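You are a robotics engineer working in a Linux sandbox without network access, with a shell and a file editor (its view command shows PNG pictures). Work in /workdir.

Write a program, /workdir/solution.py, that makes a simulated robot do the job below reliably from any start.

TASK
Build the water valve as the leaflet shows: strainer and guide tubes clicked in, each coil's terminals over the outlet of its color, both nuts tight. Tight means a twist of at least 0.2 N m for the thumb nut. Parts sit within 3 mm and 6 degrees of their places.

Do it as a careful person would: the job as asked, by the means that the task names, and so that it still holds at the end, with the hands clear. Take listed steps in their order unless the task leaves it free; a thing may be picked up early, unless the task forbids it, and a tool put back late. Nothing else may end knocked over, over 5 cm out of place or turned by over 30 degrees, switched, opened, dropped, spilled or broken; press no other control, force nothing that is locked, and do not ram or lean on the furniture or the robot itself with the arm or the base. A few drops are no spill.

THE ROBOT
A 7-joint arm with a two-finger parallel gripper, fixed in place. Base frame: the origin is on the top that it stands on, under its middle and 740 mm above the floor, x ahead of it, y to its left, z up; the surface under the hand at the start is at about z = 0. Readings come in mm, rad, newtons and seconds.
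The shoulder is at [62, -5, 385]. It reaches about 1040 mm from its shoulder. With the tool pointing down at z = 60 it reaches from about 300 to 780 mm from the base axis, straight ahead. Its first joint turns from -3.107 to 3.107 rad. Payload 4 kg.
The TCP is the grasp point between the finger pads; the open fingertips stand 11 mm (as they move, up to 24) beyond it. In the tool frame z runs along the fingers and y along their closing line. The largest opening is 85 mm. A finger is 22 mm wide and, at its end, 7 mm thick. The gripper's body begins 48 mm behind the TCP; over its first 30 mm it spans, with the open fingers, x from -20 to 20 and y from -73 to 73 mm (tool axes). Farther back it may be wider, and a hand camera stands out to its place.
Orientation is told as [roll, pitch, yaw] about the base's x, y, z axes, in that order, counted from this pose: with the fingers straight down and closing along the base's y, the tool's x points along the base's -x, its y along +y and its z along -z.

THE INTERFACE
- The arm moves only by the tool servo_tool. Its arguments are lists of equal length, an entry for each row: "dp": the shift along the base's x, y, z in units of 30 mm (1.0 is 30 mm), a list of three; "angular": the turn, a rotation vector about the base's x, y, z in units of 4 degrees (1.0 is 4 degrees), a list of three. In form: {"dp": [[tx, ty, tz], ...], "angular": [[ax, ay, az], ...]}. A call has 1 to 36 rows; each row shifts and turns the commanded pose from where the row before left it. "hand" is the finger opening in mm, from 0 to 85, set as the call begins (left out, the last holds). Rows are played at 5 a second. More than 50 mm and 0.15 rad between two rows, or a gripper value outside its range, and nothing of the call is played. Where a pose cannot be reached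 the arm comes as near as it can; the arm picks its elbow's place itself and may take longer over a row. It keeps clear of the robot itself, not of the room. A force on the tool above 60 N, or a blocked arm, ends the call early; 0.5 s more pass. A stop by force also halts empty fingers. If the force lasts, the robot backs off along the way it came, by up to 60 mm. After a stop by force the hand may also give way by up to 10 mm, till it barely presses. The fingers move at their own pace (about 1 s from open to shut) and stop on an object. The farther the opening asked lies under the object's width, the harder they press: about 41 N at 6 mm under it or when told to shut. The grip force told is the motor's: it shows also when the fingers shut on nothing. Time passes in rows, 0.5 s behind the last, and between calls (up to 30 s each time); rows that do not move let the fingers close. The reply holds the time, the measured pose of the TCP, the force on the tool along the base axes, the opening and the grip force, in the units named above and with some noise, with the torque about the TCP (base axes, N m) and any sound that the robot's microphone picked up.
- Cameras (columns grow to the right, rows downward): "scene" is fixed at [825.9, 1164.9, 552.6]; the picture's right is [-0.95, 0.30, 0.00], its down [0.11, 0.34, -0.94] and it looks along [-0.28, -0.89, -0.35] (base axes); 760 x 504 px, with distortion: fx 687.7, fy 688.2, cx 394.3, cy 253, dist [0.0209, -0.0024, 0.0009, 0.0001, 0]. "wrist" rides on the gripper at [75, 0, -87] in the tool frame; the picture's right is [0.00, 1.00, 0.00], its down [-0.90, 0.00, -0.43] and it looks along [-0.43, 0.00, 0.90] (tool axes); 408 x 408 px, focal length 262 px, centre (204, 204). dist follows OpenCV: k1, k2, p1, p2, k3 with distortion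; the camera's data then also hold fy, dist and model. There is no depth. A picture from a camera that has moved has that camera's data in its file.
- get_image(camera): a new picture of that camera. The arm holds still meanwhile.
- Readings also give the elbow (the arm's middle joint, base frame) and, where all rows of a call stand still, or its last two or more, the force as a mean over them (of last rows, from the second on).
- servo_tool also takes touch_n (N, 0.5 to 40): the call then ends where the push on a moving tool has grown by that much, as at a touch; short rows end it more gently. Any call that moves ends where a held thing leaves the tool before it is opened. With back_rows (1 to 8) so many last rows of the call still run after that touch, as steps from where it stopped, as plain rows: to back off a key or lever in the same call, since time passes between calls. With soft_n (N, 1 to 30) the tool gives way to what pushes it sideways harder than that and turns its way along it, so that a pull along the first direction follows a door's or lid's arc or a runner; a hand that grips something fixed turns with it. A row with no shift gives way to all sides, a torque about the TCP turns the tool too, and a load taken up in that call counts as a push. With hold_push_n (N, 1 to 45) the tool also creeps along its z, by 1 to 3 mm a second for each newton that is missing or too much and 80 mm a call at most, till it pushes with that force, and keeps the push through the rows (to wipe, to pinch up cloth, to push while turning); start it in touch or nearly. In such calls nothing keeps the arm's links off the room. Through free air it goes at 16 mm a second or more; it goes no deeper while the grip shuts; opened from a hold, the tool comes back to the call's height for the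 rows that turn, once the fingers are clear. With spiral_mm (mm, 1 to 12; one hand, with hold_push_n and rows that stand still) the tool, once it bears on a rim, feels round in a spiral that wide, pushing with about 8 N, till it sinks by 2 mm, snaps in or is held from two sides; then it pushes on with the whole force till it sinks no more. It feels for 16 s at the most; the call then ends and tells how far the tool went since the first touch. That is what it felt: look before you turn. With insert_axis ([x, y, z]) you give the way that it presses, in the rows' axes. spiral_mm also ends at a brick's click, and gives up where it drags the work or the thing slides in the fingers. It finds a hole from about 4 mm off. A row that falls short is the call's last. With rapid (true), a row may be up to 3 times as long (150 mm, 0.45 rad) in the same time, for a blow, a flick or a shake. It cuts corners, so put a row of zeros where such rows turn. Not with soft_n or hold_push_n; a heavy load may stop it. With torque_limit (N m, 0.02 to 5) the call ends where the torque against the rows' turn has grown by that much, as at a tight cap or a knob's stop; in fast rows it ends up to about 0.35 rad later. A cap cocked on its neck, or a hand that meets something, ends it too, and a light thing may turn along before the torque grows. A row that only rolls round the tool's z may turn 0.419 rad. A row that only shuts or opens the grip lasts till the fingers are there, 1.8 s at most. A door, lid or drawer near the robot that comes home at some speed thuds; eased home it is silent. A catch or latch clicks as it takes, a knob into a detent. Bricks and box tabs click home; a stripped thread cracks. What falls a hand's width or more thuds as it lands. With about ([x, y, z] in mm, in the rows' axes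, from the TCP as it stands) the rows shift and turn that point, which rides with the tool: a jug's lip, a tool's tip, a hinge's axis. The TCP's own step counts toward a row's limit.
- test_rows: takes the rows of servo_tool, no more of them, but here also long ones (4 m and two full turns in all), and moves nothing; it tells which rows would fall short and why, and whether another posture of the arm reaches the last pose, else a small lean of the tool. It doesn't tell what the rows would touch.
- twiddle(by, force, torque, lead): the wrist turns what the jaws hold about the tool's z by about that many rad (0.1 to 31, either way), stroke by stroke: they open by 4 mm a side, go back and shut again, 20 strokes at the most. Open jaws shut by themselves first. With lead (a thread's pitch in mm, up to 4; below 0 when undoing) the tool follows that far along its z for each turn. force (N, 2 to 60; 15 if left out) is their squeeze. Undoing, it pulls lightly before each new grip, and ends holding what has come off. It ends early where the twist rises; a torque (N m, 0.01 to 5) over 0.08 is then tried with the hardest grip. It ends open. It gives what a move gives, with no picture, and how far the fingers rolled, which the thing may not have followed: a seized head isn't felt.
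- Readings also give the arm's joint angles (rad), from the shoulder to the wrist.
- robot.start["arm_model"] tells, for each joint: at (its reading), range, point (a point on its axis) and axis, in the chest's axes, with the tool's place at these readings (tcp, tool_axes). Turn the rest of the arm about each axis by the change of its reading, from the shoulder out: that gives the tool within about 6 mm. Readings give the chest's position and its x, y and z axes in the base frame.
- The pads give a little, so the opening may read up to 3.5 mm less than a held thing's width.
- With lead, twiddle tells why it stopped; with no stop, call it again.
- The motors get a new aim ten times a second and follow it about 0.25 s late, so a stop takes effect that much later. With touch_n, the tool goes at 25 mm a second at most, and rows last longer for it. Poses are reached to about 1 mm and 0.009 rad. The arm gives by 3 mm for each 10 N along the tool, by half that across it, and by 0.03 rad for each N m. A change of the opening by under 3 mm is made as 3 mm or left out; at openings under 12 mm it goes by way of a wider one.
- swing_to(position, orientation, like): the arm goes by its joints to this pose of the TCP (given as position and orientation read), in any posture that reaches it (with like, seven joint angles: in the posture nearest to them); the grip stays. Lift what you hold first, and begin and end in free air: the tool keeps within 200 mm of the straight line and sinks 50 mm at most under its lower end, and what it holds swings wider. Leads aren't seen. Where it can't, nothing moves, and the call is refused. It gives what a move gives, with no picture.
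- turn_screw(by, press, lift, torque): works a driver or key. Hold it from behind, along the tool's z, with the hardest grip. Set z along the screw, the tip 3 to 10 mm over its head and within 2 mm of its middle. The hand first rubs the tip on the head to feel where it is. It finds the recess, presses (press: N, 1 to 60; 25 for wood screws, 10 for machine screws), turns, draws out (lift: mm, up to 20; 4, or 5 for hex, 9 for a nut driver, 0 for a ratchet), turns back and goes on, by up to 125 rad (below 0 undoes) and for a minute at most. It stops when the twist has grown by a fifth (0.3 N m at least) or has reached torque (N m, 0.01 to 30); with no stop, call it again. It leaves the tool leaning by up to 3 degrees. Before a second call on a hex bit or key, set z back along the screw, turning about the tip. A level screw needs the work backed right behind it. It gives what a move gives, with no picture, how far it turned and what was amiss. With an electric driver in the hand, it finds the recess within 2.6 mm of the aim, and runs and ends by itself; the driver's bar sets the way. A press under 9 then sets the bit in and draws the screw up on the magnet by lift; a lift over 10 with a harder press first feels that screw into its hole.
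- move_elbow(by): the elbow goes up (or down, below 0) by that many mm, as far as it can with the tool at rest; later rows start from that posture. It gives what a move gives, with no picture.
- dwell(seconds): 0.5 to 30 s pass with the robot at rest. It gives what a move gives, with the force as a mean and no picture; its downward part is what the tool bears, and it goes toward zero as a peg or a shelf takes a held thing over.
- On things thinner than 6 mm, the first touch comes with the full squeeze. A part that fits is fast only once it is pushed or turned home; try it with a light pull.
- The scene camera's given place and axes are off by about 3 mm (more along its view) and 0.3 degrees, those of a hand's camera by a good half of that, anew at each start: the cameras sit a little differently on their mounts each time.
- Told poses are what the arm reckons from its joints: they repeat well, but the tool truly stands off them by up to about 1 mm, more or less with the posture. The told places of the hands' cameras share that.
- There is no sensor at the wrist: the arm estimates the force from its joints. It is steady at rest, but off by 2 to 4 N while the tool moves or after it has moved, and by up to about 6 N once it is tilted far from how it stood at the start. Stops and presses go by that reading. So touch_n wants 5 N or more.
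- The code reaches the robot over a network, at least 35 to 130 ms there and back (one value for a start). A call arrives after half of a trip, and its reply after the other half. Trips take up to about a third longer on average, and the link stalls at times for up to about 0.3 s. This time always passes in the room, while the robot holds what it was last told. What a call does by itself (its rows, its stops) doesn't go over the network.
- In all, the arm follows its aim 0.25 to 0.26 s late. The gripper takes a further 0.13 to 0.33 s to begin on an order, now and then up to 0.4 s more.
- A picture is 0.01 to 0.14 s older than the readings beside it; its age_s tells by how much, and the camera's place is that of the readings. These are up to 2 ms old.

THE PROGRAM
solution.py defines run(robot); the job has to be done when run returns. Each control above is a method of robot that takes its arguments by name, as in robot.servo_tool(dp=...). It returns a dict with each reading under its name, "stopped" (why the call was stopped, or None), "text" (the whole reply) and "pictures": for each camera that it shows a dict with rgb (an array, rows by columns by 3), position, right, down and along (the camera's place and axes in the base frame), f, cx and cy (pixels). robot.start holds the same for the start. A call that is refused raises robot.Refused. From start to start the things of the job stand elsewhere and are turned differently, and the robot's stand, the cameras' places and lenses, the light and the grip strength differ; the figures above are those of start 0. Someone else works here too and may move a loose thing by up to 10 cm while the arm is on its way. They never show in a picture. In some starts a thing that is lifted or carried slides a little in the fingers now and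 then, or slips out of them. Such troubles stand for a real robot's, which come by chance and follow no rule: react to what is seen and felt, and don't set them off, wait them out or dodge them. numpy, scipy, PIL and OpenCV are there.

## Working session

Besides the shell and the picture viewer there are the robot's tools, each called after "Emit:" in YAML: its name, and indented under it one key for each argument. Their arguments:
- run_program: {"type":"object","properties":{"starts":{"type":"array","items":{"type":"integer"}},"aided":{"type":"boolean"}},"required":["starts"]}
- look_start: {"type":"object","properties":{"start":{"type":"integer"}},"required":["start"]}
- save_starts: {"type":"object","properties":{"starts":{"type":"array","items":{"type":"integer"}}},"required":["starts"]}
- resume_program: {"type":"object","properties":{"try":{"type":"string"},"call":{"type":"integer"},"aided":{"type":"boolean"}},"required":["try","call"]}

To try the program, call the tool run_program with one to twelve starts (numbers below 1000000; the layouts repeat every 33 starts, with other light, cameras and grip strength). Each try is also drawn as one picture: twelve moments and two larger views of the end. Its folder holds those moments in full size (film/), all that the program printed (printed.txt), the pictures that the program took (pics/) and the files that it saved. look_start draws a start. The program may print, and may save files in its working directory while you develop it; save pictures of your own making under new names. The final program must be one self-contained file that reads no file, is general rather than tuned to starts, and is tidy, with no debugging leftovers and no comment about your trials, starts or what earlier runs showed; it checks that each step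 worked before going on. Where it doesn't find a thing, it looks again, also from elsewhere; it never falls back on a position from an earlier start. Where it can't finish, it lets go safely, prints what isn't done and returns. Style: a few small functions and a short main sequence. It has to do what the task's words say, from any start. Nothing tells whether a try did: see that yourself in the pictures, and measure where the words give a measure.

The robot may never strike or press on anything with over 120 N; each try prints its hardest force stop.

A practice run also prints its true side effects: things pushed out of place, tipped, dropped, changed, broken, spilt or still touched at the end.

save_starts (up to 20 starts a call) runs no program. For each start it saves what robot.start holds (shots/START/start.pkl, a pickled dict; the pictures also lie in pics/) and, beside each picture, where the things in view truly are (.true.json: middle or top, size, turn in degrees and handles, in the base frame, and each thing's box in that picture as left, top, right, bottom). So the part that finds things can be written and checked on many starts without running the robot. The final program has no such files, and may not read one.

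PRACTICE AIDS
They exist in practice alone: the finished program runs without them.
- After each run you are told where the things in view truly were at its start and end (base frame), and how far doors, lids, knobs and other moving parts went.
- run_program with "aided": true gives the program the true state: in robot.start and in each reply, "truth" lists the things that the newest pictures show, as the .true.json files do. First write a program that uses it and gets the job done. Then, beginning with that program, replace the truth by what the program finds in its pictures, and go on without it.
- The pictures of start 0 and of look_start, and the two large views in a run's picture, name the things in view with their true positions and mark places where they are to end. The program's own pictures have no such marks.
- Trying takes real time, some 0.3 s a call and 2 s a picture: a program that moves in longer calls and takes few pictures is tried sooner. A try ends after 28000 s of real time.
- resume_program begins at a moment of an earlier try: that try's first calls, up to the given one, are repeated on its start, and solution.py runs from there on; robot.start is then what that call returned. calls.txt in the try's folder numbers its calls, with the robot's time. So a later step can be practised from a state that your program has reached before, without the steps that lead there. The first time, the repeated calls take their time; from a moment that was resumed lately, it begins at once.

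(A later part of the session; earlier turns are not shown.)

Emit:
run_program:
  starts: [98,72,69,71,76,80,82,84,89,91,97,78]
  aided: true

```text
start 98: the program ran to its end; ended at 1395 s after 492 calls; force stops 0; side effects: none; picture: runs/025_start98/film.png
truly, at the start (base frame, mm): diaphragm middle [176.0, 335.0, 8.0], turned -159.0 degrees; valve plunger middle [16.0, 578.0, 17.0], turned -84.0 degrees; blue coil middle [331.0, 203.0, 14.0], turned 164.0 degrees; diaphragm middle [241.0, 760.0, 8.0], turned 96.0 degrees; valve plunger middle [294.0, 347.0, 20.0], turned -109.0 degrees; diaphragm middle [158.0, 519.0, 8.0], turned -44.0 degrees; valve plunger middle [403.0, 388.0, 17.0], turned -175.0 degrees; brown coil middle [513.0, 41.0, 14.0], turned 76.0 degrees; coil yoke middle [384.0, -99.0, 7.0], turned 26.0 degrees; guide tube middle [396.0, 634.0, 12.0], turned 29.0 degrees; guide tube middle [219.0, 426.0, 12.0], turned 21.0 degrees; guide tube middle [473.0, 708.0, 12.0], turned 127.0 degrees; thumb nut middle [353.0, 121.0, 9.0], turned -88.0 degrees; thumb nut middle [380.0, 287.0, 9.0], turned 45.0 degrees; inlet strainer middle [100.0, 587.0, 14.0], turned -16.0 degrees; leaflet middle [527.0, 338.0, 133.0], turned -88.0 degrees
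truly, at the end (base frame, mm): blue coil middle [242.0, 346.0, 62.0], turned -90.0 degrees; green coil middle [242.0, 300.0, 62.0], turned -90.0 degrees; brown coil middle [242.0, 254.0, 62.0], turned -89.0 degrees; coil yoke middle [245.0, 301.0, 84.0], turned 90.0 degrees; guide tube middle [245.0, 300.0, 58.0], turned 47.0 degrees; guide tube middle [245.0, 346.0, 58.0], turned 66.0 degrees; guide tube middle [245.0, 254.0, 58.0], turned 120.0 degrees; thumb nut middle [245.0, 216.0, 88.0], turned -46.0 degrees; thumb nut middle [245.0, 384.0, 88.0], turned 42.0 degrees; inlet strainer middle [297.0, 300.0, 37.0], turned -75.0 degrees; leaflet middle [527.0, 338.0, 133.0], turned -88.0 degrees; plunger holder middle [285.0, 570.0, 8.0], turned -90.0 degrees
left 0

start 72: the program ran to its end; ended at 1038 s after 377 calls; force stops 0; side effects: none; picture: runs/025_start72/film.png
truly, at the start (base frame, mm): diaphragm middle [621.0, -446.0, 8.0], turned -85.0 degrees; valve plunger middle [347.0, -339.0, 20.0], turned 22.0 degrees; blue coil middle [-61.0, -256.0, 14.0], turned -57.0 degrees; diaphragm middle [498.0, -160.0, 8.0], turned -81.0 degrees; valve plunger middle [320.0, -350.0, 20.0], turned 104.0 degrees; green coil middle [240.0, -179.0, 14.0], turned -58.0 degrees; diaphragm middle [732.0, -358.0, 8.0], turned 80.0 degrees; valve plunger middle [769.0, -270.0, 17.0], turned -130.0 degrees; brown coil middle [-116.0, -457.0, 14.0], turned -42.0 degrees; coil yoke middle [83.0, -250.0, 7.0], turned -178.0 degrees; guide tube middle [303.0, -113.0, 12.0], turned -51.0 degrees; guide tube middle [476.0, -260.0, 12.0], turned 59.0 degrees; guide tube middle [477.0, -399.0, 12.0], turned 102.0 degrees; thumb nut middle [-75.0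, -371.0, 9.0], turned -137.0 degrees; thumb nut middle [369.0, -454.0, 9.0], turned 94.0 degrees; inlet strainer middle [718.0, -219.0, 14.0], turned -179.0 degrees
truly, at the end (base frame, mm): blue coil middle [346.0, -292.0, 62.0], turned -179.0 degrees; valve plunger middle [334.0, -258.0, 20.0], turned -89.0 degrees; green coil middle [300.0, -292.0, 62.0], turned -180.0 degrees; brown coil middle [254.0, -291.0, 62.0], turned -180.0 degrees; coil yoke middle [299.0, -295.0, 84.0], turned 180.0 degrees; guide tube middle [346.0, -295.0, 58.0], turned -92.0 degrees; guide tube middle [300.0, -295.0, 58.0], turned 75.0 degrees; guide tube middle [254.0, -295.0, 58.0], turned 44.0 degrees; thumb nut middle [216.0, -295.0, 88.0], turned -113.0 degrees; thumb nut middle [384.0, -295.0, 88.0], turned 122.0 degrees; inlet strainer middle [300.0, -347.0, 37.0], turned 114.0 degrees; leaflet middle [267.0, -586.0, 133.0], turned 179.0 degrees; plunger holder middle [570.0, -335.0, 8.0], turned 180.0 degrees
left 0

start 69: the program ran to its end; ended at 974 s after 354 calls; force stops 0; side effects: none; picture: runs/025_start69/film.png
truly, at the start (base frame, mm): diaphragm middle [456.0, 86.0, 8.0], turned -87.0 degrees; valve plunger middle [466.0, -45.0, 17.0], turned 161.0 degrees; blue coil middle [227.0, -26.0, 14.0], turned -81.0 degrees; diaphragm middle [688.0, 82.0, 8.0], turned -111.0 degrees; valve plunger middle [311.0, -151.0, 20.0], turned -159.0 degrees; green coil middle [256.0, -301.0, 14.0], turned -22.0 degrees; diaphragm middle [689.0, -68.0, 8.0], turned -7.0 degrees; brown coil middle [444.0, -143.0, 14.0], turned 172.0 degrees; coil yoke middle [51.0, -260.0, 7.0], turned -126.0 degrees; guide tube middle [645.0, 192.0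, 12.0], turned -82.0 degrees; guide tube middle [533.0, -67.0, 12.0], turned -146.0 degrees; guide tube middle [455.0, 215.0, 12.0], turned -173.0 degrees; thumb nut middle [178.0, -344.0, 9.0], turned 138.0 degrees; thumb nut middle [420.0, -203.0, 9.0], turned 79.0 degrees; inlet strainer middle [397.0, 57.0, 14.0], turned 137.0 degrees; plunger holder middle [534.0, 60.0, 8.0], turned -135.0 degrees
truly, at the end (base frame, mm): blue coil middle [345.0, -67.0, 62.0], turned -137.0 degrees; green coil middle [312.0, -100.0, 62.0], turned -135.0 degrees; brown coil middle [279.0, -132.0, 62.0], turned -134.0 degrees; coil yoke middle [314.0, -102.0, 83.0], turned -135.0 degrees; guide tube middle [282.0, -135.0, 58.0], turned -44.0 degrees; guide tube middle [347.0, -70.0, 58.0], turned -86.0 degrees; guide tube middle [315.0, -102.0, 58.0], turned 75.0 degrees; thumb nut middle [255.0, -162.0, 88.0], turned -176.0 degrees; thumb nut middle [374.0, -43.0, 88.0], turned 108.0 degrees; inlet strainer middle [351.0, -139.0, 37.0], turned 57.0 degrees; leaflet middle [515.0, -303.0, 133.0], turned -135.0 degrees; plunger holder middle [534.0, 60.0, 8.0], turned -135.0 degrees
left 0

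start 71: the program ran to its end; ended at 2447 s after 601 calls; force stops 0; side effects: none; picture: runs/025_start71/film.png
truly, at the start (base frame, mm): diaphragm middle [738.0, 3.0, 8.0], turned -42.0 degrees; valve plunger middle [468.0, 280.0, 17.0], turned -92.0 degrees; blue coil middle [352.0, 60.0, 14.0], turned 133.0 degrees; diaphragm middle [758.0, 200.0, 8.0], turned -73.0 degrees; valve plunger middle [501.0, 66.0, 17.0], turned 2.0 degrees; green coil middle [300.0, -180.0, 14.0], turned 96.0 degrees; diaphragm middle [695.0, 85.0, 8.0], turned -61.0 degrees; valve plunger middle [768.0, 88.0, 17.0], turned -99.0 degrees; brown coil middle [562.0, -24.0, 14.0], turned -176.0 degrees; coil yoke middle [116.0, -259.0, 7.0], turned 12.0 degrees; guide tube middle [597.0, 220.0, 12.0], turned 143.0 degrees; guide tube middle [502.0, 216.0, 12.0], turned -152.0 degrees; guide tube middle [422.0, 160.0, 12.0], turned -165.0 degrees; thumb nut middle [374.0, -168.0, 9.0], turned -161.0 degrees; thumb nut middle [317.0, -392.0, 9.0], turned 9.0 degrees; inlet strainer middle [497.0, -115.0, 14.0], turned 40.0 degrees
truly, at the end (base frame, mm): blue coil middle [415.0, 3.0, 62.0], turned -134.0 degrees; green coil middle [383.0, -29.0, 62.0], turned -133.0 degrees; brown coil middle [351.0, -62.0, 62.0], turned -134.0 degrees; coil yoke middle [386.0, -31.0, 83.0], turned 45.0 degrees; guide tube middle [353.0, -64.0, 58.0], turned 90.0 degrees; guide tube middle [385.0, -32.0, 58.0], turned 89.0 degrees; guide tube middle [418.0, 1.0, 58.0], turned 121.0 degrees; thumb nut middle [445.0, 28.0, 88.0], turned 178.0 degrees; thumb nut middle [326.0, -91.0, 88.0], turned 52.0 degrees; inlet strainer middle [422.0, -68.0, 37.0], turned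 40.0 degrees; leaflet middle [586.0, -232.0, 133.0], turned -135.0 degrees; plunger holder middle [605.0, 131.0, 8.0], turned -135.0 degrees
left 0

start 76: the program ran to its end; ended at 1067 s after 382 calls; force stops 0; side effects: none; picture: runs/025_start76/film.png
truly, at the start (base frame, mm): diaphragm middle [586.0, 69.0, 8.0], turned 135.0 degrees; valve plunger middle [753.0, 201.0, 17.0], turned 62.0 degrees; blue coil middle [121.0, -165.0, 14.0], turned -136.0 degrees; diaphragm middle [515.0, 382.0, 8.0], turned -44.0 degrees; valve plunger middle [672.0, 110.0, 17.0], turned -158.0 degrees; green coil middle [103.0, -313.0, 14.0], turned 28.0 degrees; diaphragm middle [561.0, 349.0, 8.0], turned 167.0 degrees; valve plunger middle [496.0, -41.0, 17.0], turned 40.0 degrees; brown coil middle [446.0, -90.0, 14.0], turned 141.0 degrees; coil yoke middle [255.0, -147.0, 7.0], turned -148.0 degrees; guide tube middle [518.0, 17.0, 12.0], turned 146.0 degrees; guide tube middle [789.0, 61.0, 12.0], turned -78.0 degrees; guide tube middle [718.0, 289.0, 12.0], turned -76.0 degrees; thumb nut middle [184.0, -334.0, 9.0], turned -89.0 degrees; thumb nut middle [260.0, -309.0, 9.0], turned -153.0 degrees; inlet strainer middle [371.0, 152.0, 14.0], turned -62.0 degrees
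truly, at the end (base frame, mm): blue coil middle [416.0, 74.0, 62.0], turned -134.0 degrees; green coil middle [383.0, 42.0, 62.0], turned -133.0 degrees; brown coil middle [351.0, 9.0, 62.0], turned -136.0 degrees; coil yoke middle [385.0, 40.0, 83.0], turned -135.0 degrees; guide tube middle [418.0, 72.0, 58.0], turned -104.0 degrees; guide tube middle [353.0, 7.0, 58.0], turned -46.0 degrees; guide tube middle [385.0, 39.0, 58.0], turned -51.0 degrees; thumb nut middle [326.0, -20.0, 88.0], turned 8.0 degrees; thumb nut middle [445.0, 98.0, 88.0], turned -174.0 degrees; inlet strainer middle [422.0, 2.0, 37.0], turned -72.0 degrees; leaflet middle [595.0, -138.0, 133.0], turned -134.0 degrees; plunger holder middle [604.0, 202.0, 8.0], turned -135.0 degrees
left 0

start 80: the program ran to its end; ended at 1150 s after 437 calls; force stops 0; side effects: none; picture: runs/025_start80/film.png
truly, at the start (base frame, mm): diaphragm middle [536.0, -208.0, 8.0], turned -87.0 degrees; valve plunger middle [589.0, -210.0, 17.0], turned 9.0 degrees; blue coil middle [311.0, -150.0, 14.0], turned -39.0 degrees; diaphragm middle [546.0, -134.0, 8.0], turned -128.0 degrees; valve plunger middle [416.0, -383.0, 17.0], turned -72.0 degrees; diaphragm middle [564.0, -395.0, 8.0], turned -123.0 degrees; valve plunger middle [487.0, -209.0, 17.0], turned -132.0 degrees; brown coil middle [242.0, -89.0, 14.0], turned 161.0 degrees; coil yoke middle [16.0, -264.0, 7.0], turned 164.0 degrees; guide tube middle [546.0, -561.0, 12.0], turned -134.0 degrees; guide tube middle [352.0, -350.0, 12.0], turned 44.0 degrees; guide tube middle [417.0, -196.0, 12.0], turned 48.0 degrees; thumb nut middle [8.0, -339.0, 9.0], turned -65.0 degrees; thumb nut middle [-155.0,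 -218.0, 9.0], turned 80.0 degrees; inlet strainer middle [452.0, -73.0, 14.0], turned 159.0 degrees; leaflet middle [247.0, -523.0, 133.0], turned -177.0 degrees
truly, at the end (base frame, mm): blue coil middle [296.0, -241.0, 62.0], turned 179.0 degrees; green coil middle [250.0, -241.0, 62.0], turned -179.0 degrees; brown coil middle [204.0, -241.0, 62.0], turned 180.0 degrees; coil yoke middle [251.0, -246.0, 84.0], turned 180.0 degrees; guide tube middle [204.0, -245.0, 58.0], turned -154.0 degrees; guide tube middle [250.0, -245.0, 58.0], turned 13.0 degrees; guide tube middle [296.0, -245.0, 58.0], turned -73.0 degrees; thumb nut middle [334.0, -245.0, 88.0], turned -19.0 degrees; thumb nut middle [166.0, -245.0, 88.0], turned -175.0 degrees; inlet strainer middle [250.0, -297.0, 37.0], turned 84.0 degrees; leaflet middle [247.0, -523.0, 133.0], turned -177.0 degrees; plunger holder middle [520.0, -285.0, 8.0], turned -180.0 degrees
left 0

start 82: the program ran to its end; ended at 1144 s after 450 calls; force stops 0; side effects: none; picture: runs/025_start82/film.png
truly, at the start (base frame, mm): diaphragm middle [700.0, 96.0, 8.0], turned 71.0 degrees; valve plunger middle [618.0, 251.0, 22.0], turned -39.0 degrees; blue coil middle [288.0, -145.0, 14.0], turned -86.0 degrees; diaphragm middle [369.0, 282.0, 8.0], turned 32.0 degrees; valve plunger middle [564.0, 140.0, 17.0], turned 40.0 degrees; green coil middle [219.0, -180.0, 14.0], turned -78.0 degrees; diaphragm middle [409.0, 188.0, 8.0], turned 123.0 degrees; valve plunger middle [302.0, 121.0, 17.0], turned -48.0 degrees; brown coil middle [449.0, -101.0, 14.0], turned -29.0 degrees; coil yoke middle [270.0, -367.0, 7.0], turned -116.0 degrees; guide tube middle [268.0, 197.0, 12.0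], turned -104.0 degrees; guide tube middle [587.0, 56.0, 12.0], turned 35.0 degrees; guide tube middle [532.0, 283.0, 12.0], turned -77.0 degrees; thumb nut middle [494.0, -12.0, 9.0], turned -176.0 degrees; thumb nut middle [320.0, -208.0, 9.0], turned -33.0 degrees; inlet strainer middle [512.0, 103.0, 14.0], turned -64.0 degrees
truly, at the end (base frame, mm): blue coil middle [415.0, 74.0, 62.0], turned -135.0 degrees; green coil middle [383.0, 41.0, 62.0], turned -136.0 degrees; brown coil middle [350.0, 9.0, 62.0], turned -135.0 degrees; coil yoke middle [386.0, 40.0, 83.0], turned 45.0 degrees; guide tube middle [353.0, 7.0, 58.0], turned 103.0 degrees; guide tube middle [418.0, 72.0, 58.0], turned 0.0 degrees; guide tube middle [385.0, 39.0, 58.0], turned -44.0 degrees; thumb nut middle [445.0, 98.0, 88.0], turned 179.0 degrees; thumb nut middle [326.0, -20.0, 88.0], turned 7.0 degrees; inlet strainer middle [422.0, 2.0, 37.0], turned -63.0 degrees; leaflet middle [586.0, -161.0, 133.0], turned -135.0 degrees
left 0

start 84: the program ran to its end; ended at 1075 s after 398 calls; force stops 0; side effects: none; picture: runs/025_start84/film.png
truly, at the start (base frame, mm): diaphragm middle [830.0, 200.0, 8.0], turned -111.0 degrees; valve plunger middle [629.0, 375.0, 17.0], turned 44.0 degrees; blue coil middle [201.0, -108.0, 14.0], turned -94.0 degrees; diaphragm middle [450.0, 285.0, 8.0], turned 140.0 degrees; valve plunger middle [656.0, 192.0, 17.0], turned -57.0 degrees; green coil middle [554.0, -45.0, 14.0], turned -155.0 degrees; diaphragm middle [755.0, 156.0, 8.0], turned -9.0 degrees; valve plunger middle [530.0, 278.0, 17.0], turned 94.0 degrees; brown coil middle [515.0, -244.0, 14.0], turned -125.0 degrees; coil yoke middle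 [387.0, -115.0, 7.0], turned -162.0 degrees; guide tube middle [635.0, 472.0, 12.0], turned -24.0 degrees; guide tube middle [434.0, 215.0, 12.0], turned 23.0 degrees; guide tube middle [702.0, 336.0, 12.0], turned 116.0 degrees; thumb nut middle [331.0, -277.0, 9.0], turned 173.0 degrees; thumb nut middle [464.0, 0.0, 9.0], turned -18.0 degrees; inlet strainer middle [701.0, 134.0, 14.0], turned -126.0 degrees
truly, at the end (base frame, mm): blue coil middle [557.0, 145.0, 62.0], turned -133.0 degrees; green coil middle [524.0, 112.0, 62.0], turned -135.0 degrees; brown coil middle [492.0, 79.0, 62.0], turned -133.0 degrees; coil yoke middle [527.0, 109.0, 84.0], turned -135.0 degrees; guide tube middle [494.0, 77.0, 58.0], turned -16.0 degrees; guide tube middle [559.0, 142.0, 58.0], turned -1.0 degrees; guide tube middle [527.0, 110.0, 58.0], turned 105.0 degrees; thumb nut middle [467.0, 50.0, 88.0], turned -110.0 degrees; thumb nut middle [586.0, 169.0, 88.0], turned 10.0 degrees; inlet strainer middle [564.0, 73.0, 37.0], turned -126.0 degrees; leaflet middle [734.0, -74.0, 133.0], turned -133.0 degrees; plunger holder middle [746.0, 273.0, 8.0], turned -135.0 degrees
left 0

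start 89: the program ran to its end; ended at 973 s after 351 calls; force stops 0; side effects: none; picture: runs/025_start89/film.png
truly, at the start (base frame, mm): diaphragm middle [546.0, -242.0, 8.0], turned 46.0 degrees; valve plunger middle [504.0, -256.0, 17.0], turned -95.0 degrees; blue coil middle [-87.0, -329.0, 14.0], turned 174.0 degrees; diaphragm middle [447.0, -129.0, 8.0], turned 129.0 degrees; valve plunger middle [604.0, -268.0, 17.0], turned 70.0 degrees; green coil middle [-12.0, -554.0, 14.0], turned 121.0 degrees; diaphragm middle [336.0, -438.0, 8.0], turned -152.0 degrees; valve plunger middle [325.0, -115.0, 17.0], turned 133.0 degrees; brown coil middle [88.0, -413.0, 14.0], turned 54.0 degrees; coil yoke middle [58.0, -235.0, 7.0], turned 21.0 degrees; guide tube middle [170.0, -423.0, 12.0], turned -122.0 degrees; guide tube middle [280.0, -232.0, 14.0], turned -10.0 degrees; guide tube middle [540.0, -175.0, 12.0], turned 124.0 degrees; thumb nut middle [394.0, -438.0, 9.0], turned -106.0 degrees; thumb nut middle [-108.0, -405.0, 9.0], turned -94.0 degrees; inlet strainer middle [386.0, -216.0, 14.0], turned 69.0 degrees
truly, at the end (base frame, mm): blue coil middle [295.0, -292.0, 62.0], turned -180.0 degrees; green coil middle [249.0, -291.0, 62.0], turned -178.0 degrees; brown coil middle [204.0, -292.0, 62.0], turned 179.0 degrees; coil yoke middle [250.0, -296.0, 84.0], turned 0.0 degrees; guide tube middle [250.0, -295.0, 58.0], turned 149.0 degrees; guide tube middle [296.0, -295.0, 58.0], turned -33.0 degrees; guide tube middle [204.0, -295.0, 58.0], turned 44.0 degrees; thumb nut middle [334.0, -295.0, 88.0], turned -110.0 degrees; thumb nut middle [166.0, -295.0, 88.0], turned -33.0 degrees; inlet strainer middle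 [250.0, -347.0, 37.0], turned 19.0 degrees; leaflet middle [301.0, -574.0, 133.0], turned 179.0 degrees; plunger holder middle [520.0, -335.0, 8.0], turned 180.0 degrees
left 0

start 91: the program ran to its end; ended at 1195 s after 464 calls; force stops 0; side effects: none; picture: runs/025_start91/film.png
truly, at the start (base frame, mm): diaphragm middle [597.0, 2.0, 8.0], turned -31.0 degrees; valve plunger middle [510.0, 142.0, 17.0], turned -94.0 degrees; blue coil middle [225.0, 4.0, 14.0], turned -84.0 degrees; diaphragm middle [372.0, 291.0, 8.0], turned 44.0 degrees; valve plunger middle [509.0, 188.0, 17.0], turned 44.0 degrees; green coil middle [103.0, -279.0, 14.0], turned -155.0 degrees; diaphragm middle [740.0, 192.0, 8.0], turned 7.0 degrees; valve plunger middle [479.0, -64.0, 17.0], turned 104.0 degrees; brown coil middle [137.0, -350.0, 14.0], turned 89.0 degrees; coil yoke middle [269.0, -452.0, 7.0], turned -162.0 degrees; guide tube middle [732.0, 48.0, 12.0], turned 165.0 degrees; guide tube middle [437.0, 31.0, 14.0], turned -47.0 degrees; guide tube middle [626.0, 68.0, 12.0], turned -82.0 degrees; thumb nut middle [474.0, -160.0, 9.0], turned 105.0 degrees; thumb nut middle [250.0, -161.0, 9.0], turned 153.0 degrees; inlet strainer middle [356.0, 106.0, 14.0], turned -36.0 degrees
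truly, at the end (base frame, mm): blue coil middle [380.0, -32.0, 62.0], turned -135.0 degrees; green coil middle [348.0, -65.0, 62.0], turned -135.0 degrees; brown coil middle [315.0, -97.0, 62.0], turned -136.0 degrees; coil yoke middle [351.0, -67.0, 84.0], turned -135.0 degrees; guide tube middle [317.0, -100.0, 58.0], turned 106.0 degrees; guide tube middle [350.0, -67.0, 58.0], turned -43.0 degrees; guide tube middle [383.0, -35.0, 58.0], turned -56.0 degrees; thumb nut middle [291.0, -127.0, 88.0], turned 91.0 degrees; thumb nut middle [409.0, -8.0, 88.0], turned 162.0 degrees; inlet strainer middle [387.0, -104.0, 37.0], turned -66.0 degrees; leaflet middle [551.0, -268.0, 133.0], turned -135.0 degrees; plunger holder middle [569.0, 95.0, 8.0], turned -135.0 degrees
left 0

start 97: the program ran to its end; ended at 1068 s after 394 calls; force stops 0; side effects: none; picture: runs/025_start97/film.png
truly, at the start (base frame, mm): diaphragm middle [644.0, 274.0, 8.0], turned -41.0 degrees; valve plunger middle [554.0, 13.0, 17.0], turned 155.0 degrees; blue coil middle [448.0, -130.0, 14.0], turned 41.0 degrees; diaphragm middle [592.0, 27.0, 8.0], turned 120.0 degrees; valve plunger middle [746.0, 187.0, 17.0], turned -44.0 degrees; green coil middle [241.0, -25.0, 14.0], turned 105.0 degrees; diaphragm middle [737.0, -13.0, 8.0], turned -140.0 degrees; valve plunger middle [567.0, 210.0, 17.0], turned 165.0 degrees; brown coil middle [299.0, -307.0, 14.0], turned 161.0 degrees; coil yoke middle [199.0, -400.0, 7.0], turned 165.0 degrees; guide tube middle [786.0, 142.0, 12.0], turned -32.0 degrees; guide tube middle [409.0, 267.0, 12.0], turned 105.0 degrees; guide tube middle [394.0, 88.0, 12.0], turned -66.0 degrees; thumb nut middle [252.0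, -175.0, 9.0], turned 110.0 degrees; thumb nut middle [523.0, -64.0, 9.0], turned 152.0 degrees; inlet strainer middle [400.0, -188.0, 14.0], turned 69.0 degrees
truly, at the end (base frame, mm): blue coil middle [415.0, 3.0, 62.0], turned -135.0 degrees; green coil middle [383.0, -29.0, 62.0], turned -133.0 degrees; brown coil middle [351.0, -61.0, 62.0], turned -133.0 degrees; coil yoke middle [385.0, -32.0, 84.0], turned -135.0 degrees; guide tube middle [353.0, -64.0, 58.0], turned 22.0 degrees; guide tube middle [385.0, -32.0, 58.0], turned 90.0 degrees; guide tube middle [418.0, 1.0, 58.0], turned -15.0 degrees; thumb nut middle [326.0, -91.0, 88.0], turned 136.0 degrees; thumb nut middle [445.0, 28.0, 88.0], turned 152.0 degrees; inlet strainer middle [422.0, -68.0, 37.0], turned 93.0 degrees; leaflet middle [587.0, -242.0, 133.0], turned -134.0 degrees; plunger holder middle [605.0, 131.0, 8.0], turned -135.0 degrees
left 0

start 78: the program ran to its end; ended at 1191 s after 462 calls; force stops 0; side effects: none; picture: runs/025_start78/film.png
truly, at the start (base frame, mm): diaphragm middle [190.0, 264.0, 8.0], turned 142.0 degrees; valve plunger middle [151.0, 613.0, 17.0], turned 179.0 degrees; blue coil middle [348.0, 0.0, 14.0], turned 162.0 degrees; diaphragm middle [275.0, 414.0, 8.0], turned -90.0 degrees; valve plunger middle [282.0, 326.0, 20.0], turned 57.0 degrees; green coil middle [385.0, 77.0, 14.0], turned -18.0 degrees; diaphragm middle [218.0, 674.0, 8.0], turned 168.0 degrees; valve plunger middle [498.0, 572.0, 17.0], turned -136.0 degrees; brown coil middle [172.0, 103.0, 14.0], turned -69.0 degrees; coil yoke middle [507.0, -41.0, 7.0], turned -36.0 degrees; guide tube middle [253.0, 590.0, 12.0], turned 142.0 degrees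; guide tube middle [403.0, 245.0, 12.0], turned 40.0 degrees; guide tube middle [421.0, 665.0, 12.0], turned -126.0 degrees; thumb nut middle [277.0, 73.0, 9.0], turned -21.0 degrees; inlet strainer middle [385.0, 356.0, 14.0], turned 53.0 degrees; leaflet middle [570.0, 268.0, 133.0], turned -87.0 degrees
truly, at the end (base frame, mm): blue coil middle [291.0, 296.0, 62.0], turned -91.0 degrees; green coil middle [291.0, 249.0, 62.0], turned -89.0 degrees; brown coil middle [292.0, 204.0, 62.0], turned -88.0 degrees; coil yoke middle [294.0, 250.0, 83.0], turned 90.0 degrees; guide tube middle [295.0, 250.0, 58.0], turned 136.0 degrees; guide tube middle [295.0, 296.0, 58.0], turned 130.0 degrees; guide tube middle [295.0, 204.0, 58.0], turned 170.0 degrees; thumb nut middle [295.0, 334.0, 88.0], turned -40.0 degrees; thumb nut middle [295.0, 166.0, 88.0], turned 109.0 degrees; inlet strainer middle [347.0, 250.0, 37.0], turned 45.0 degrees; leaflet middle [570.0, 268.0, 133.0], turned -87.0 degrees; plunger holder middle [335.0, 520.0, 8.0], turned -90.0 degrees
left 0
```

```bash
cd /workdir; grep -c . runs/025_start72/dev.txt; awk '/=== STEP plunger/{f=1} /=== STEP blue/{f=0} f' runs/025_start72/dev.txt | cut -c1-260 | head -120
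```

```text
178
[111 229s] === STEP plunger (-46.0, 0, 37)
[112 230s] plan plunger[ 320. -349.   20.] t0 e0.13 fit 11s lean 5/5 w10/28 tcp[ 5. -0. 46.]
[115 244s] relocate plunger[ 320. -349.   20.] t0 -> [-0.3 -0.6 -0. ] [0. 0. 0.] t0 score 0.64 | true [ 1. -0.  0.] t0
[118 249s] took plunger w 10.1 f 34.0 off [0.3 0.3 0.2]
[118 249s] carry glide 8 rows top 108
[120 252s] sight plunger moved [-0.3 -0.1 -0. ] [ 0.  0. -0.] w 10.1 score 0.36 | true [ 0.  1. -0.] t1
[122 254s]     servo_tool {'touch_n': 7} -> stopped in row 1: the force on the tool changed by as much as was asked
[122 254s] lowered [0.1 0.3 5.8] [-0.2 -0.1  0.3] F [-0.6, -1.3, 1.2] w 10.1 33.6
[123 259s]     servo_tool {'hold_push_n': 10, 'insert_axis': [0, 0, -1], 'spiral_mm': 2.5} -> the tool went since the first touch: [-0.7, 0.4, -6.6] / stopped in row 6: it sank and bears again, or is held from two sides
[123 259s] spiral [-0.5  0.3 -9.4] [ 0.1  0.3 -0.9] F [-0.5, 1.2, 3.3] w 10.1 33.4
[125 260s] sight plunger moved [-4.9  0.  -2.1] [0.  0.1 0. ] w 10.1 score 0.29 | true [6. 0. 7.] t0
[127 262s] lowered [-0.5 -0.5 -0.6] [-0.  -0.3 -0.1] F [0.7, -1.1, 3.5] w 10.1 34.0
[130 264s] relocate plunger[ 345. -295.   54.] t0 -> None | true [ -7.  14. -10.] t131
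[133 271s] relocate plunger[ 345. -295.   54.] t0 -> None | true [ -7.  14. -10.] t131
[136 278s] relocate plunger[ 345. -295.   54.] t0 -> None | true [ -7.  14. -10.] t131
[139 284s] relocate plunger[ 345. -295.   54.] t0 -> [ 0.5 -0.7  0. ] [0. 0. 0.] t0 score 0.37 | true [ -8.  15. -10.] t131
[139 284s] === STEP plunger (0.0, 0, 37)
[140 285s] plan plunger[ 346. -338.   20.] t0 e0.60 fit 2s lean 0/0 w10/18 tcp[ 0.  0. 44.]
[144 291s] relocate plunger[ 346. -338.   20.] t0 -> [0.3 0.6 0. ] [0. 0. 0.] t0 score 0.56 | true [ 0. -1. -0.] t0
[147 296s] took plunger w 10.1 f 33.8 off [ 0.2 -0.4 -0.1]
[147 296s] carry glide 7 rows top 106
[149 298s] sight plunger moved [-0.   0.1  0. ] [-0.   0.2  0. ] w 10.1 score 0.32 | true [-0. -1.  0.] t0
[151 300s] lowered [-0.4  0.3 -0.7] [ 0.1 -0.3 -0.1] F [1.4, 1.6, 3.6] w 10.1 34.0
[154 303s] relocate plunger[ 299. -295.   54.] t0 -> None | true [ 1. -0.  0.] t0
[157 310s] relocate plunger[ 299. -295.   54.] t0 -> [ 0. -0. -0.] [0. 0. 0.] t0 score 0.37 | true [ 1. -0.  0.] t0
[157 310s] === STEP plunger (46.0, 0, 37)
[158 312s] plan plunger[ 769. -268.   17.] t0 e0.60 fit 0s lean 10/10 w10/28 tcp[-2. -1. 46.]
[162 319s] relocate plunger[ 769. -268.   17.] t0 -> [-0.2 -2.4  0. ] [0. 0. 0.] t0 score 0.66 | true [ 0.  0. -0.] t0
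[165 324s] took plunger w 10.1 f 33.4 off [0.3 0.9 0.4]
[165 324s] carry glide 28 rows top 107
[167 330s] sight plunger moved [-0. -0.  0.] [ 0.  -0.1  0. ] w 10.1 score 0.45 | true [ 0.  0. -0.] t1
[169 333s] lowered [-0.3 -1.2 -1. ] [0.3 0.  0.3] F [1.2, 1.1, 0.4] w 10.1 33.3
[172 335s] relocate plunger[ 253. -295.   54.] t0 -> [ 0.4 -0.6  0. ] [0. 0. 0.] t0 score 0.41 | true [-1. -0. -0.] t0
[172 335s] === STEP tube (-46.0, 0, 32.4)
[173 336s] plan tube[ 475. -259.   13.] t103 e0.60 tilt0 1s lean 33/70 w14/32 tcp[ 0. 19. 37.]
[176 343s] relocate tube[ 475. -259.   13.] t103 -> [-0.1  0.1  0.4] [-2. -1.  0.] t101 score 0.51 | true [ 1. -1. -1.] t103
[179 349s] took tube w 14.8 f 36.0 off [ 0.5 -0.5 -0. ]
[179 349s] carry glide 31 rows top 118
[181 356s] sight tube moved [ 0.  -0.2 -0.1] [-0.  -0.4  0. ] w 14.8 score 0.63 | true [ 0. -0.  2.] t1
[184 359s] plan tube[ 303. -113.   13.] t103 e0.41 tilt0 0s lean 53/50 w14/32 tcp[ 0. 15. 42.]
[189 368s] relocate tube[ 303. -113.   13.] t103 -> [-0.1  0.8 -0.1] [ 0. -0. -1.] t104 score 0.56 | true [ 0. -1. -1.] t103
[192 373s] took tube w 14.8 f 36.3 off [-0.3 -0.9 -0.3]
[192 373s] carry glide 26 rows top 83
[194 379s] sight tube moved [-0.1  0.1  1.9] [-0.1 -3.1  0. ] w 14.8 score 0.44 | true [2. 1. 2.] t1
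[197 382s] plan tube[ 358. -145.   25.] t0 e0.30 fit 0s lean 0/0 w14/32 tcp[ 0.  0. 42.]
[201 389s] relocate tube[ 358. -145.   25.] t0 -> [2.4 1.3 0. ] [0. 0. 0.] t0 score 0.56 | true [ 0. -0.  0.] t0
[204 394s] took tube w 14.8 f 37.1 off [ 0.3  0.3 -0.3]
[204 394s] carry glide 11 rows top 128
[206 397s] sight tube moved [0.  0.1 0. ] [ 0.  -0.2  0. ] w 14.8 score 0.76 | true [-0.  1.  0.] t0
[208 401s]     servo_tool {'touch_n': 7} -> stopped in row 2: the force on the tool changed by as much as was asked
[208 401s] lowered [0.  1.  4.5] [-0.1 -0.3 -0.3] F [0.6, -0.8, 0.7] w 14.8 37.2
[209 402s]     servo_tool {'hold_push_n': 45, 'insert_axis': [0, 0, -1]} -> heard: snap
[212 405s] pressed [ 0.7 -0.8 -1.5] [-0.3 -0.5 -0.2] F [0.4, -1.3, 4.8] w 14.8 37.1
[214 407s] === STEP tube (0.0, 0, 32.4)
[215 408s] plan tube[ 480. -204.   25.] t0 e0.30 fit 1s lean 0/0 w14/32 tcp[ 0.  0. 42.]
[219 412s] relocate tube[ 480. -204.   25.] t0 -> [-0.  -0.1  0.1] [0. 0. 0.] t0 score 0.59 | true [0. 0. 0.] t0
[222 417s] took tube w 14.3 f 29.1 off [-0.3 -0.1 -0.5]
[222 417s] carry glide 13 rows top 153
[224 421s] sight tube moved [ 0.   0.2 -0. ] [-0.1 -0.3 -0. ] w 14.3 score 0.62 | true [0. 0. 1.] t0
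[226 425s]     servo_tool {'touch_n': 7} -> stopped in row 2: the force on the tool changed by as much as was asked
[226 425s] lowered [ 0.  -0.7  2.5] [ 0.1 -0.  -0. ] F [3.4, -0.1, 1.6] w 14.3 28.6
[227 427s]     servo_tool {'hold_push_n': 45, 'insert_axis': [0, 0, -1]} -> heard: snap
[230 429s] pressed [ 0.7 -0.9 -2. ] [-0.2 -0.3  0.1] F [2.3, -0.1, 4.5] w 14.3 28.9
[232 431s] === STEP tube (46.0, 0, 32.4)
[233 432s] plan tube[ 475. -399.   13.] t103 e0.60 tilt0 1s lean 33/70 w14/32 tcp[ 0. 19. 37.]
[237 440s] relocate tube[ 475. -399.   13.] t103 -> [-0.7 -0.7 -0.2] [ 0. -1. -0.] t102 score 0.74 | true [ 2.  0. -0.] t103
[240 445s] took tube w 14.8 f 35.6 off [-0.2 -0.1 -0.5]
[240 445s] carry glide 37 rows top 133
[243 454s] sight tube moved [ 0.  -0.2 -2. ] [-0.  0. -0.] w 14.8 score 0.70 | true [ 1. -1.  2.] t1
[246 458s] plan tube[ 479. -204.   25.] t0 e0.30 fit 1s lean 0/0 w14/32 tcp[ 0.  0. 42.]
[251 469s] relocate tube[ 479. -204.   25.] t0 -> [1.5 0.1 0. ] [0. 0. 0.] t0 score 0.53 | true [-1. -0.  0.] t0
[254 474s] took tube w 14.8 f 37.8 off [-0.4  0.3  0.5]
[254 474s] carry glide 15 rows top 144
[256 478s] sight tube moved [-0.5 -0.   0.1] [ 0.1 -0.6  0. ] w 14.8 score 0.55 | true [-0.  0.  0.] t0
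[258 482s]     servo_tool {'touch_n': 7} -> stopped in row 2: the force on the tool changed by as much as was asked
[258 482s] lowered [ 0.4 -0.4  2.3] [-0.1 -0.1 -0.2] F [0.1, -0.1, 1.3] w 14.8 37.7
[259 484s]     servo_tool {'hold_push_n': 45, 'insert_axis': [0, 0, -1]} -> heard: snap
[262 486s] pressed [ 0.7 -0.6 -1. ] [-0.3 -0.3 -0. ] F [1.1, -3.0, 2.1] w 14.8 38.0
```

```bash
cd /workdir && for r in runs/025_start*; do echo "== $r"; grep -E "PRINT|END|drag|REFUSED" $r/dev.txt | cut -c1-170 | head -40; done
```

```text
== runs/025_start69
== runs/025_start71
[322 582s] PRINT the brown coil does not sit right
[325 586s] PRINT the brown coil is not where it was seen
[364 683s] PRINT the brown coil is not where it was seen
[400 864s] PRINT the brown coil is not where it was seen
[411 959s] PRINT the brown coil is not where it was seen
[422 1048s] PRINT the brown coil is not where it was seen
[436 1168s] PRINT the brown coil is not where it was seen
[456 1359s] PRINT the brown coil is not where it was seen
[470 1484s] PRINT the brown coil is not where it was seen
[490 1674s] PRINT the brown coil is not where it was seen
[517 1858s] PRINT the brown coil is not where it was seen
== runs/025_start72
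== runs/025_start76
== runs/025_start78
[97 187s] drag plunger[282. 326.  20.] t0 valve frame [-76. -13.  20.] 9s (array([-15., -58.,   0.]), 10)
== runs/025_start80
[183 358s] PRINT the tube slipped out of the fingers
[351 661s] PRINT the green coil does not sit right
== runs/025_start82
[86 180s] PRINT the fingers did not close on the diaphragm
[141 268s] PRINT the plunger is not in its place
== runs/025_start84
[283 511s] PRINT the blue coil does not sit right
== runs/025_start89
[173 330s] PRINT the hand did not get where it was sent (it fell short)
== runs/025_start91
[60 145s] PRINT the diaphragm slipped out of the fingers
[189 347s] PRINT the tube slipped out of the fingers
[344 626s] PRINT the blue coil does not sit right
== runs/025_start97
[244 472s] PRINT the tube slipped out of the fingers
== runs/025_start98
[359 672s] PRINT the brown coil does not sit right
[362 675s] PRINT the brown coil is not where it was seen
[402 793s] PRINT the brown coil is not where it was seen
[474 1192s] PRINT the nut is not where it was seen
```

```bash
cd /workdir && awk '/=== STEP brown/{f=1} /=== STEP yoke/{f=0} f' runs/025_start71/dev.txt | cut -c1-250 | head -90
```

```text
[292 528s] === STEP brown coil (46.0, 0, 48.3)
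[296 533s] relocate^ brown coil[563. -27.  14.] t0 -> [-1.   0.1 -0. ] [  0.   0. 109.] t0 score 0.64 | true [-0.  3.  0.] t0
[296 533s] plan brown coil[562. -27.  14.] t0 e0.60 fit 1s lean 0/0 w30/48 tcp[ 0.  0. 38.]
[300 540s] relocate brown coil[562. -27.  14.] t0 -> [-0.   0.1 -0.1] [ 0.  0. -1.] t0 score 0.60 | true [-0.  3.  0.] t0
[303 544s] took brown coil w 30.0 f 21.4 off [-0.7 -0.2  0.7]
[303 544s] carry glide 14 rows top 134
[305 548s] sight brown coil moved [ 0.  -0.8  0.1] [-0.2  0.5 -2.1] w 30.0 score 0.65 | true [-2.  2.  1.] t0
[307 552s]     servo_tool {'touch_n': 7} -> stopped in row 1: the force on the tool changed by as much as was asked
[307 552s] lowered [-0.5 -0.1  0.3] [ 0.   0.2 -0.2] F [1.0, -0.7, -0.5] w 30.0 22.4
[310 554s] relocate brown coil[353. -64.  62.] t0 -> [-0.3  0.6 -0. ] [ 0.  0. -3.] t0 score 0.45 | true [-1.  1. -0.] t0
[313 562s] relocate brown coil[353. -64.  62.] t0 -> [ 0.5  0.1 -0.1] [ 0.  0. -4.] t0 score 0.47 | true [-2.  2.  0.] t0
[316 569s] relocate brown coil[353. -64.  62.] t0 -> [-0.   0.4 -0.1] [ 0.  0. -3.] t0 score 0.44 | true [-2.  2.  0.] t0
[319 576s] relocate brown coil[353. -64.  62.] t0 -> [ 0.1 -0.2 -0.1] [ 0.  0. -4.] t0 score 0.55 | true [-2.  2.  0.] t0
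[322 582s] relocate brown coil[353. -64.  62.] t0 -> [ 0.5 -0.3 -0.1] [ 0.  0. -3.] t0 score 0.47 | true [-2.  2.  0.] t0
[322 582s] PRINT the brown coil does not sit right
[325 586s] relocate^ brown coil[353. -64.  62.] t0 -> None | true [-2.  2.  0.] t0
[325 586s] PRINT the brown coil is not where it was seen
[357 637s] surveyed 114s missing {'brown coil': 1} []
[361 650s] surveyed 79s missing {} ['brown coil[353. -64.  62.] t0 e0.16']
[364 683s] relocate^ brown coil[353. -64.  62.] t0 -> None | true [-2.  2. -0.] t0
[364 683s] PRINT the brown coil is not where it was seen
[397 861s] surveyed 395s missing {} ['brown coil[353. -64.  62.] t0 e0.29']
[400 864s] relocate^ brown coil[353. -64.  62.] t0 -> None | true [-2.  2. -0.] t0
[400 864s] PRINT the brown coil is not where it was seen
[408 940s] surveyed 155s missing {} ['brown coil[353. -65.  62.] t0 e0.19']
[411 959s] relocate^ brown coil[353. -65.  62.] t0 -> None | true [-2.  3. -0.] t0
[411 959s] PRINT the brown coil is not where it was seen
[419 1045s] surveyed 155s missing {} ['brown coil[354. -64.  62.] t0 e0.38']
[422 1048s] relocate^ brown coil[354. -64.  62.] t0 -> None | true [-3.  2. -0.] t0
[422 1048s] PRINT the brown coil is not where it was seen
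[433 1165s] surveyed 252s missing {} ['brown coil[353. -64.  62.] t0 e0.39']
[436 1168s] relocate^ brown coil[353. -64.  62.] t0 -> None | true [-2.  2. -0.] t0
[436 1168s] PRINT the brown coil is not where it was seen
[453 1339s] surveyed 456s missing {} ['brown coil[353. -63.  62.] t0 e0.11']
[456 1359s] relocate^ brown coil[353. -63.  62.] t0 -> None | true [-2.  1. -0.] t0
[456 1359s] PRINT the brown coil is not where it was seen
[467 1459s] surveyed 212s missing {} ['brown coil[353. -63.  62.] t0 e0.23']
[470 1484s] relocate^ brown coil[353. -63.  62.] t0 -> None | true [-2.  1. -0.] t0
[470 1484s] PRINT the brown coil is not where it was seen
[487 1648s] surveyed 408s missing {} ['brown coil[354. -64.  62.] t0 e0.08']
[490 1674s] relocate^ brown coil[354. -64.  62.] t0 -> None | true [-3.  2. -0.] t0
[490 1674s] PRINT the brown coil is not where it was seen
[514 1839s] surveyed 455s missing {} ['brown coil[353. -64.  62.] t0 e0.08']
[517 1858s] relocate^ brown coil[353. -64.  62.] t0 -> None | true [-2.  2. -0.] t0
[517 1858s] PRINT the brown coil is not where it was seen
[531 1994s] surveyed 350s missing {} ['brown coil[353. -64.  62.] t0 e0.40']
[534 1996s] relocate^ brown coil[353. -64.  62.] t0 -> [ 1.  -0.4 -0.1] [0. 0. 7.] t0 score 0.27 | true [-3.  2.  0.] t0
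[534 1996s] plan brown coil[354. -64.  62.] t0 e0.22 fit 0s lean 0/0 w30/48 tcp[ 0.  0. 38.]
[538 2003s] relocate brown coil[354. -64.  62.] t0 -> [-1.2  0.7 -0.1] [ 0.  0. -1.] t0 score 0.48 | true [-1.  2.  0.] t0
[541 2010s] took brown coil w 30.0 f 24.4 off [0.1 0.9 0.4]
[541 2010s] carry glide 6 rows top 134
[543 2012s] sight brown coil moved [ 0.  -0.5 -0. ] [-0.2  0.9  0.1] w 30.0 score 0.68 | true [-2.  2. -0.] t2
[545 2015s]     servo_tool {'touch_n': 7} -> stopped in row 1: the force on the tool changed by as much as was asked
[545 2015s] lowered [ 0.1 -0.2  0.3] [ 0.1 -0.2 -0.1] F [-0.4, -1.8, 1.3] w 30.0 23.9
[548 2017s] relocate brown coil[353. -64.  62.] t0 -> [-0.1  0.1 -0.1] [0. 0. 1.] t0 score 0.47 | true [-1.  2.  0.] t0
```

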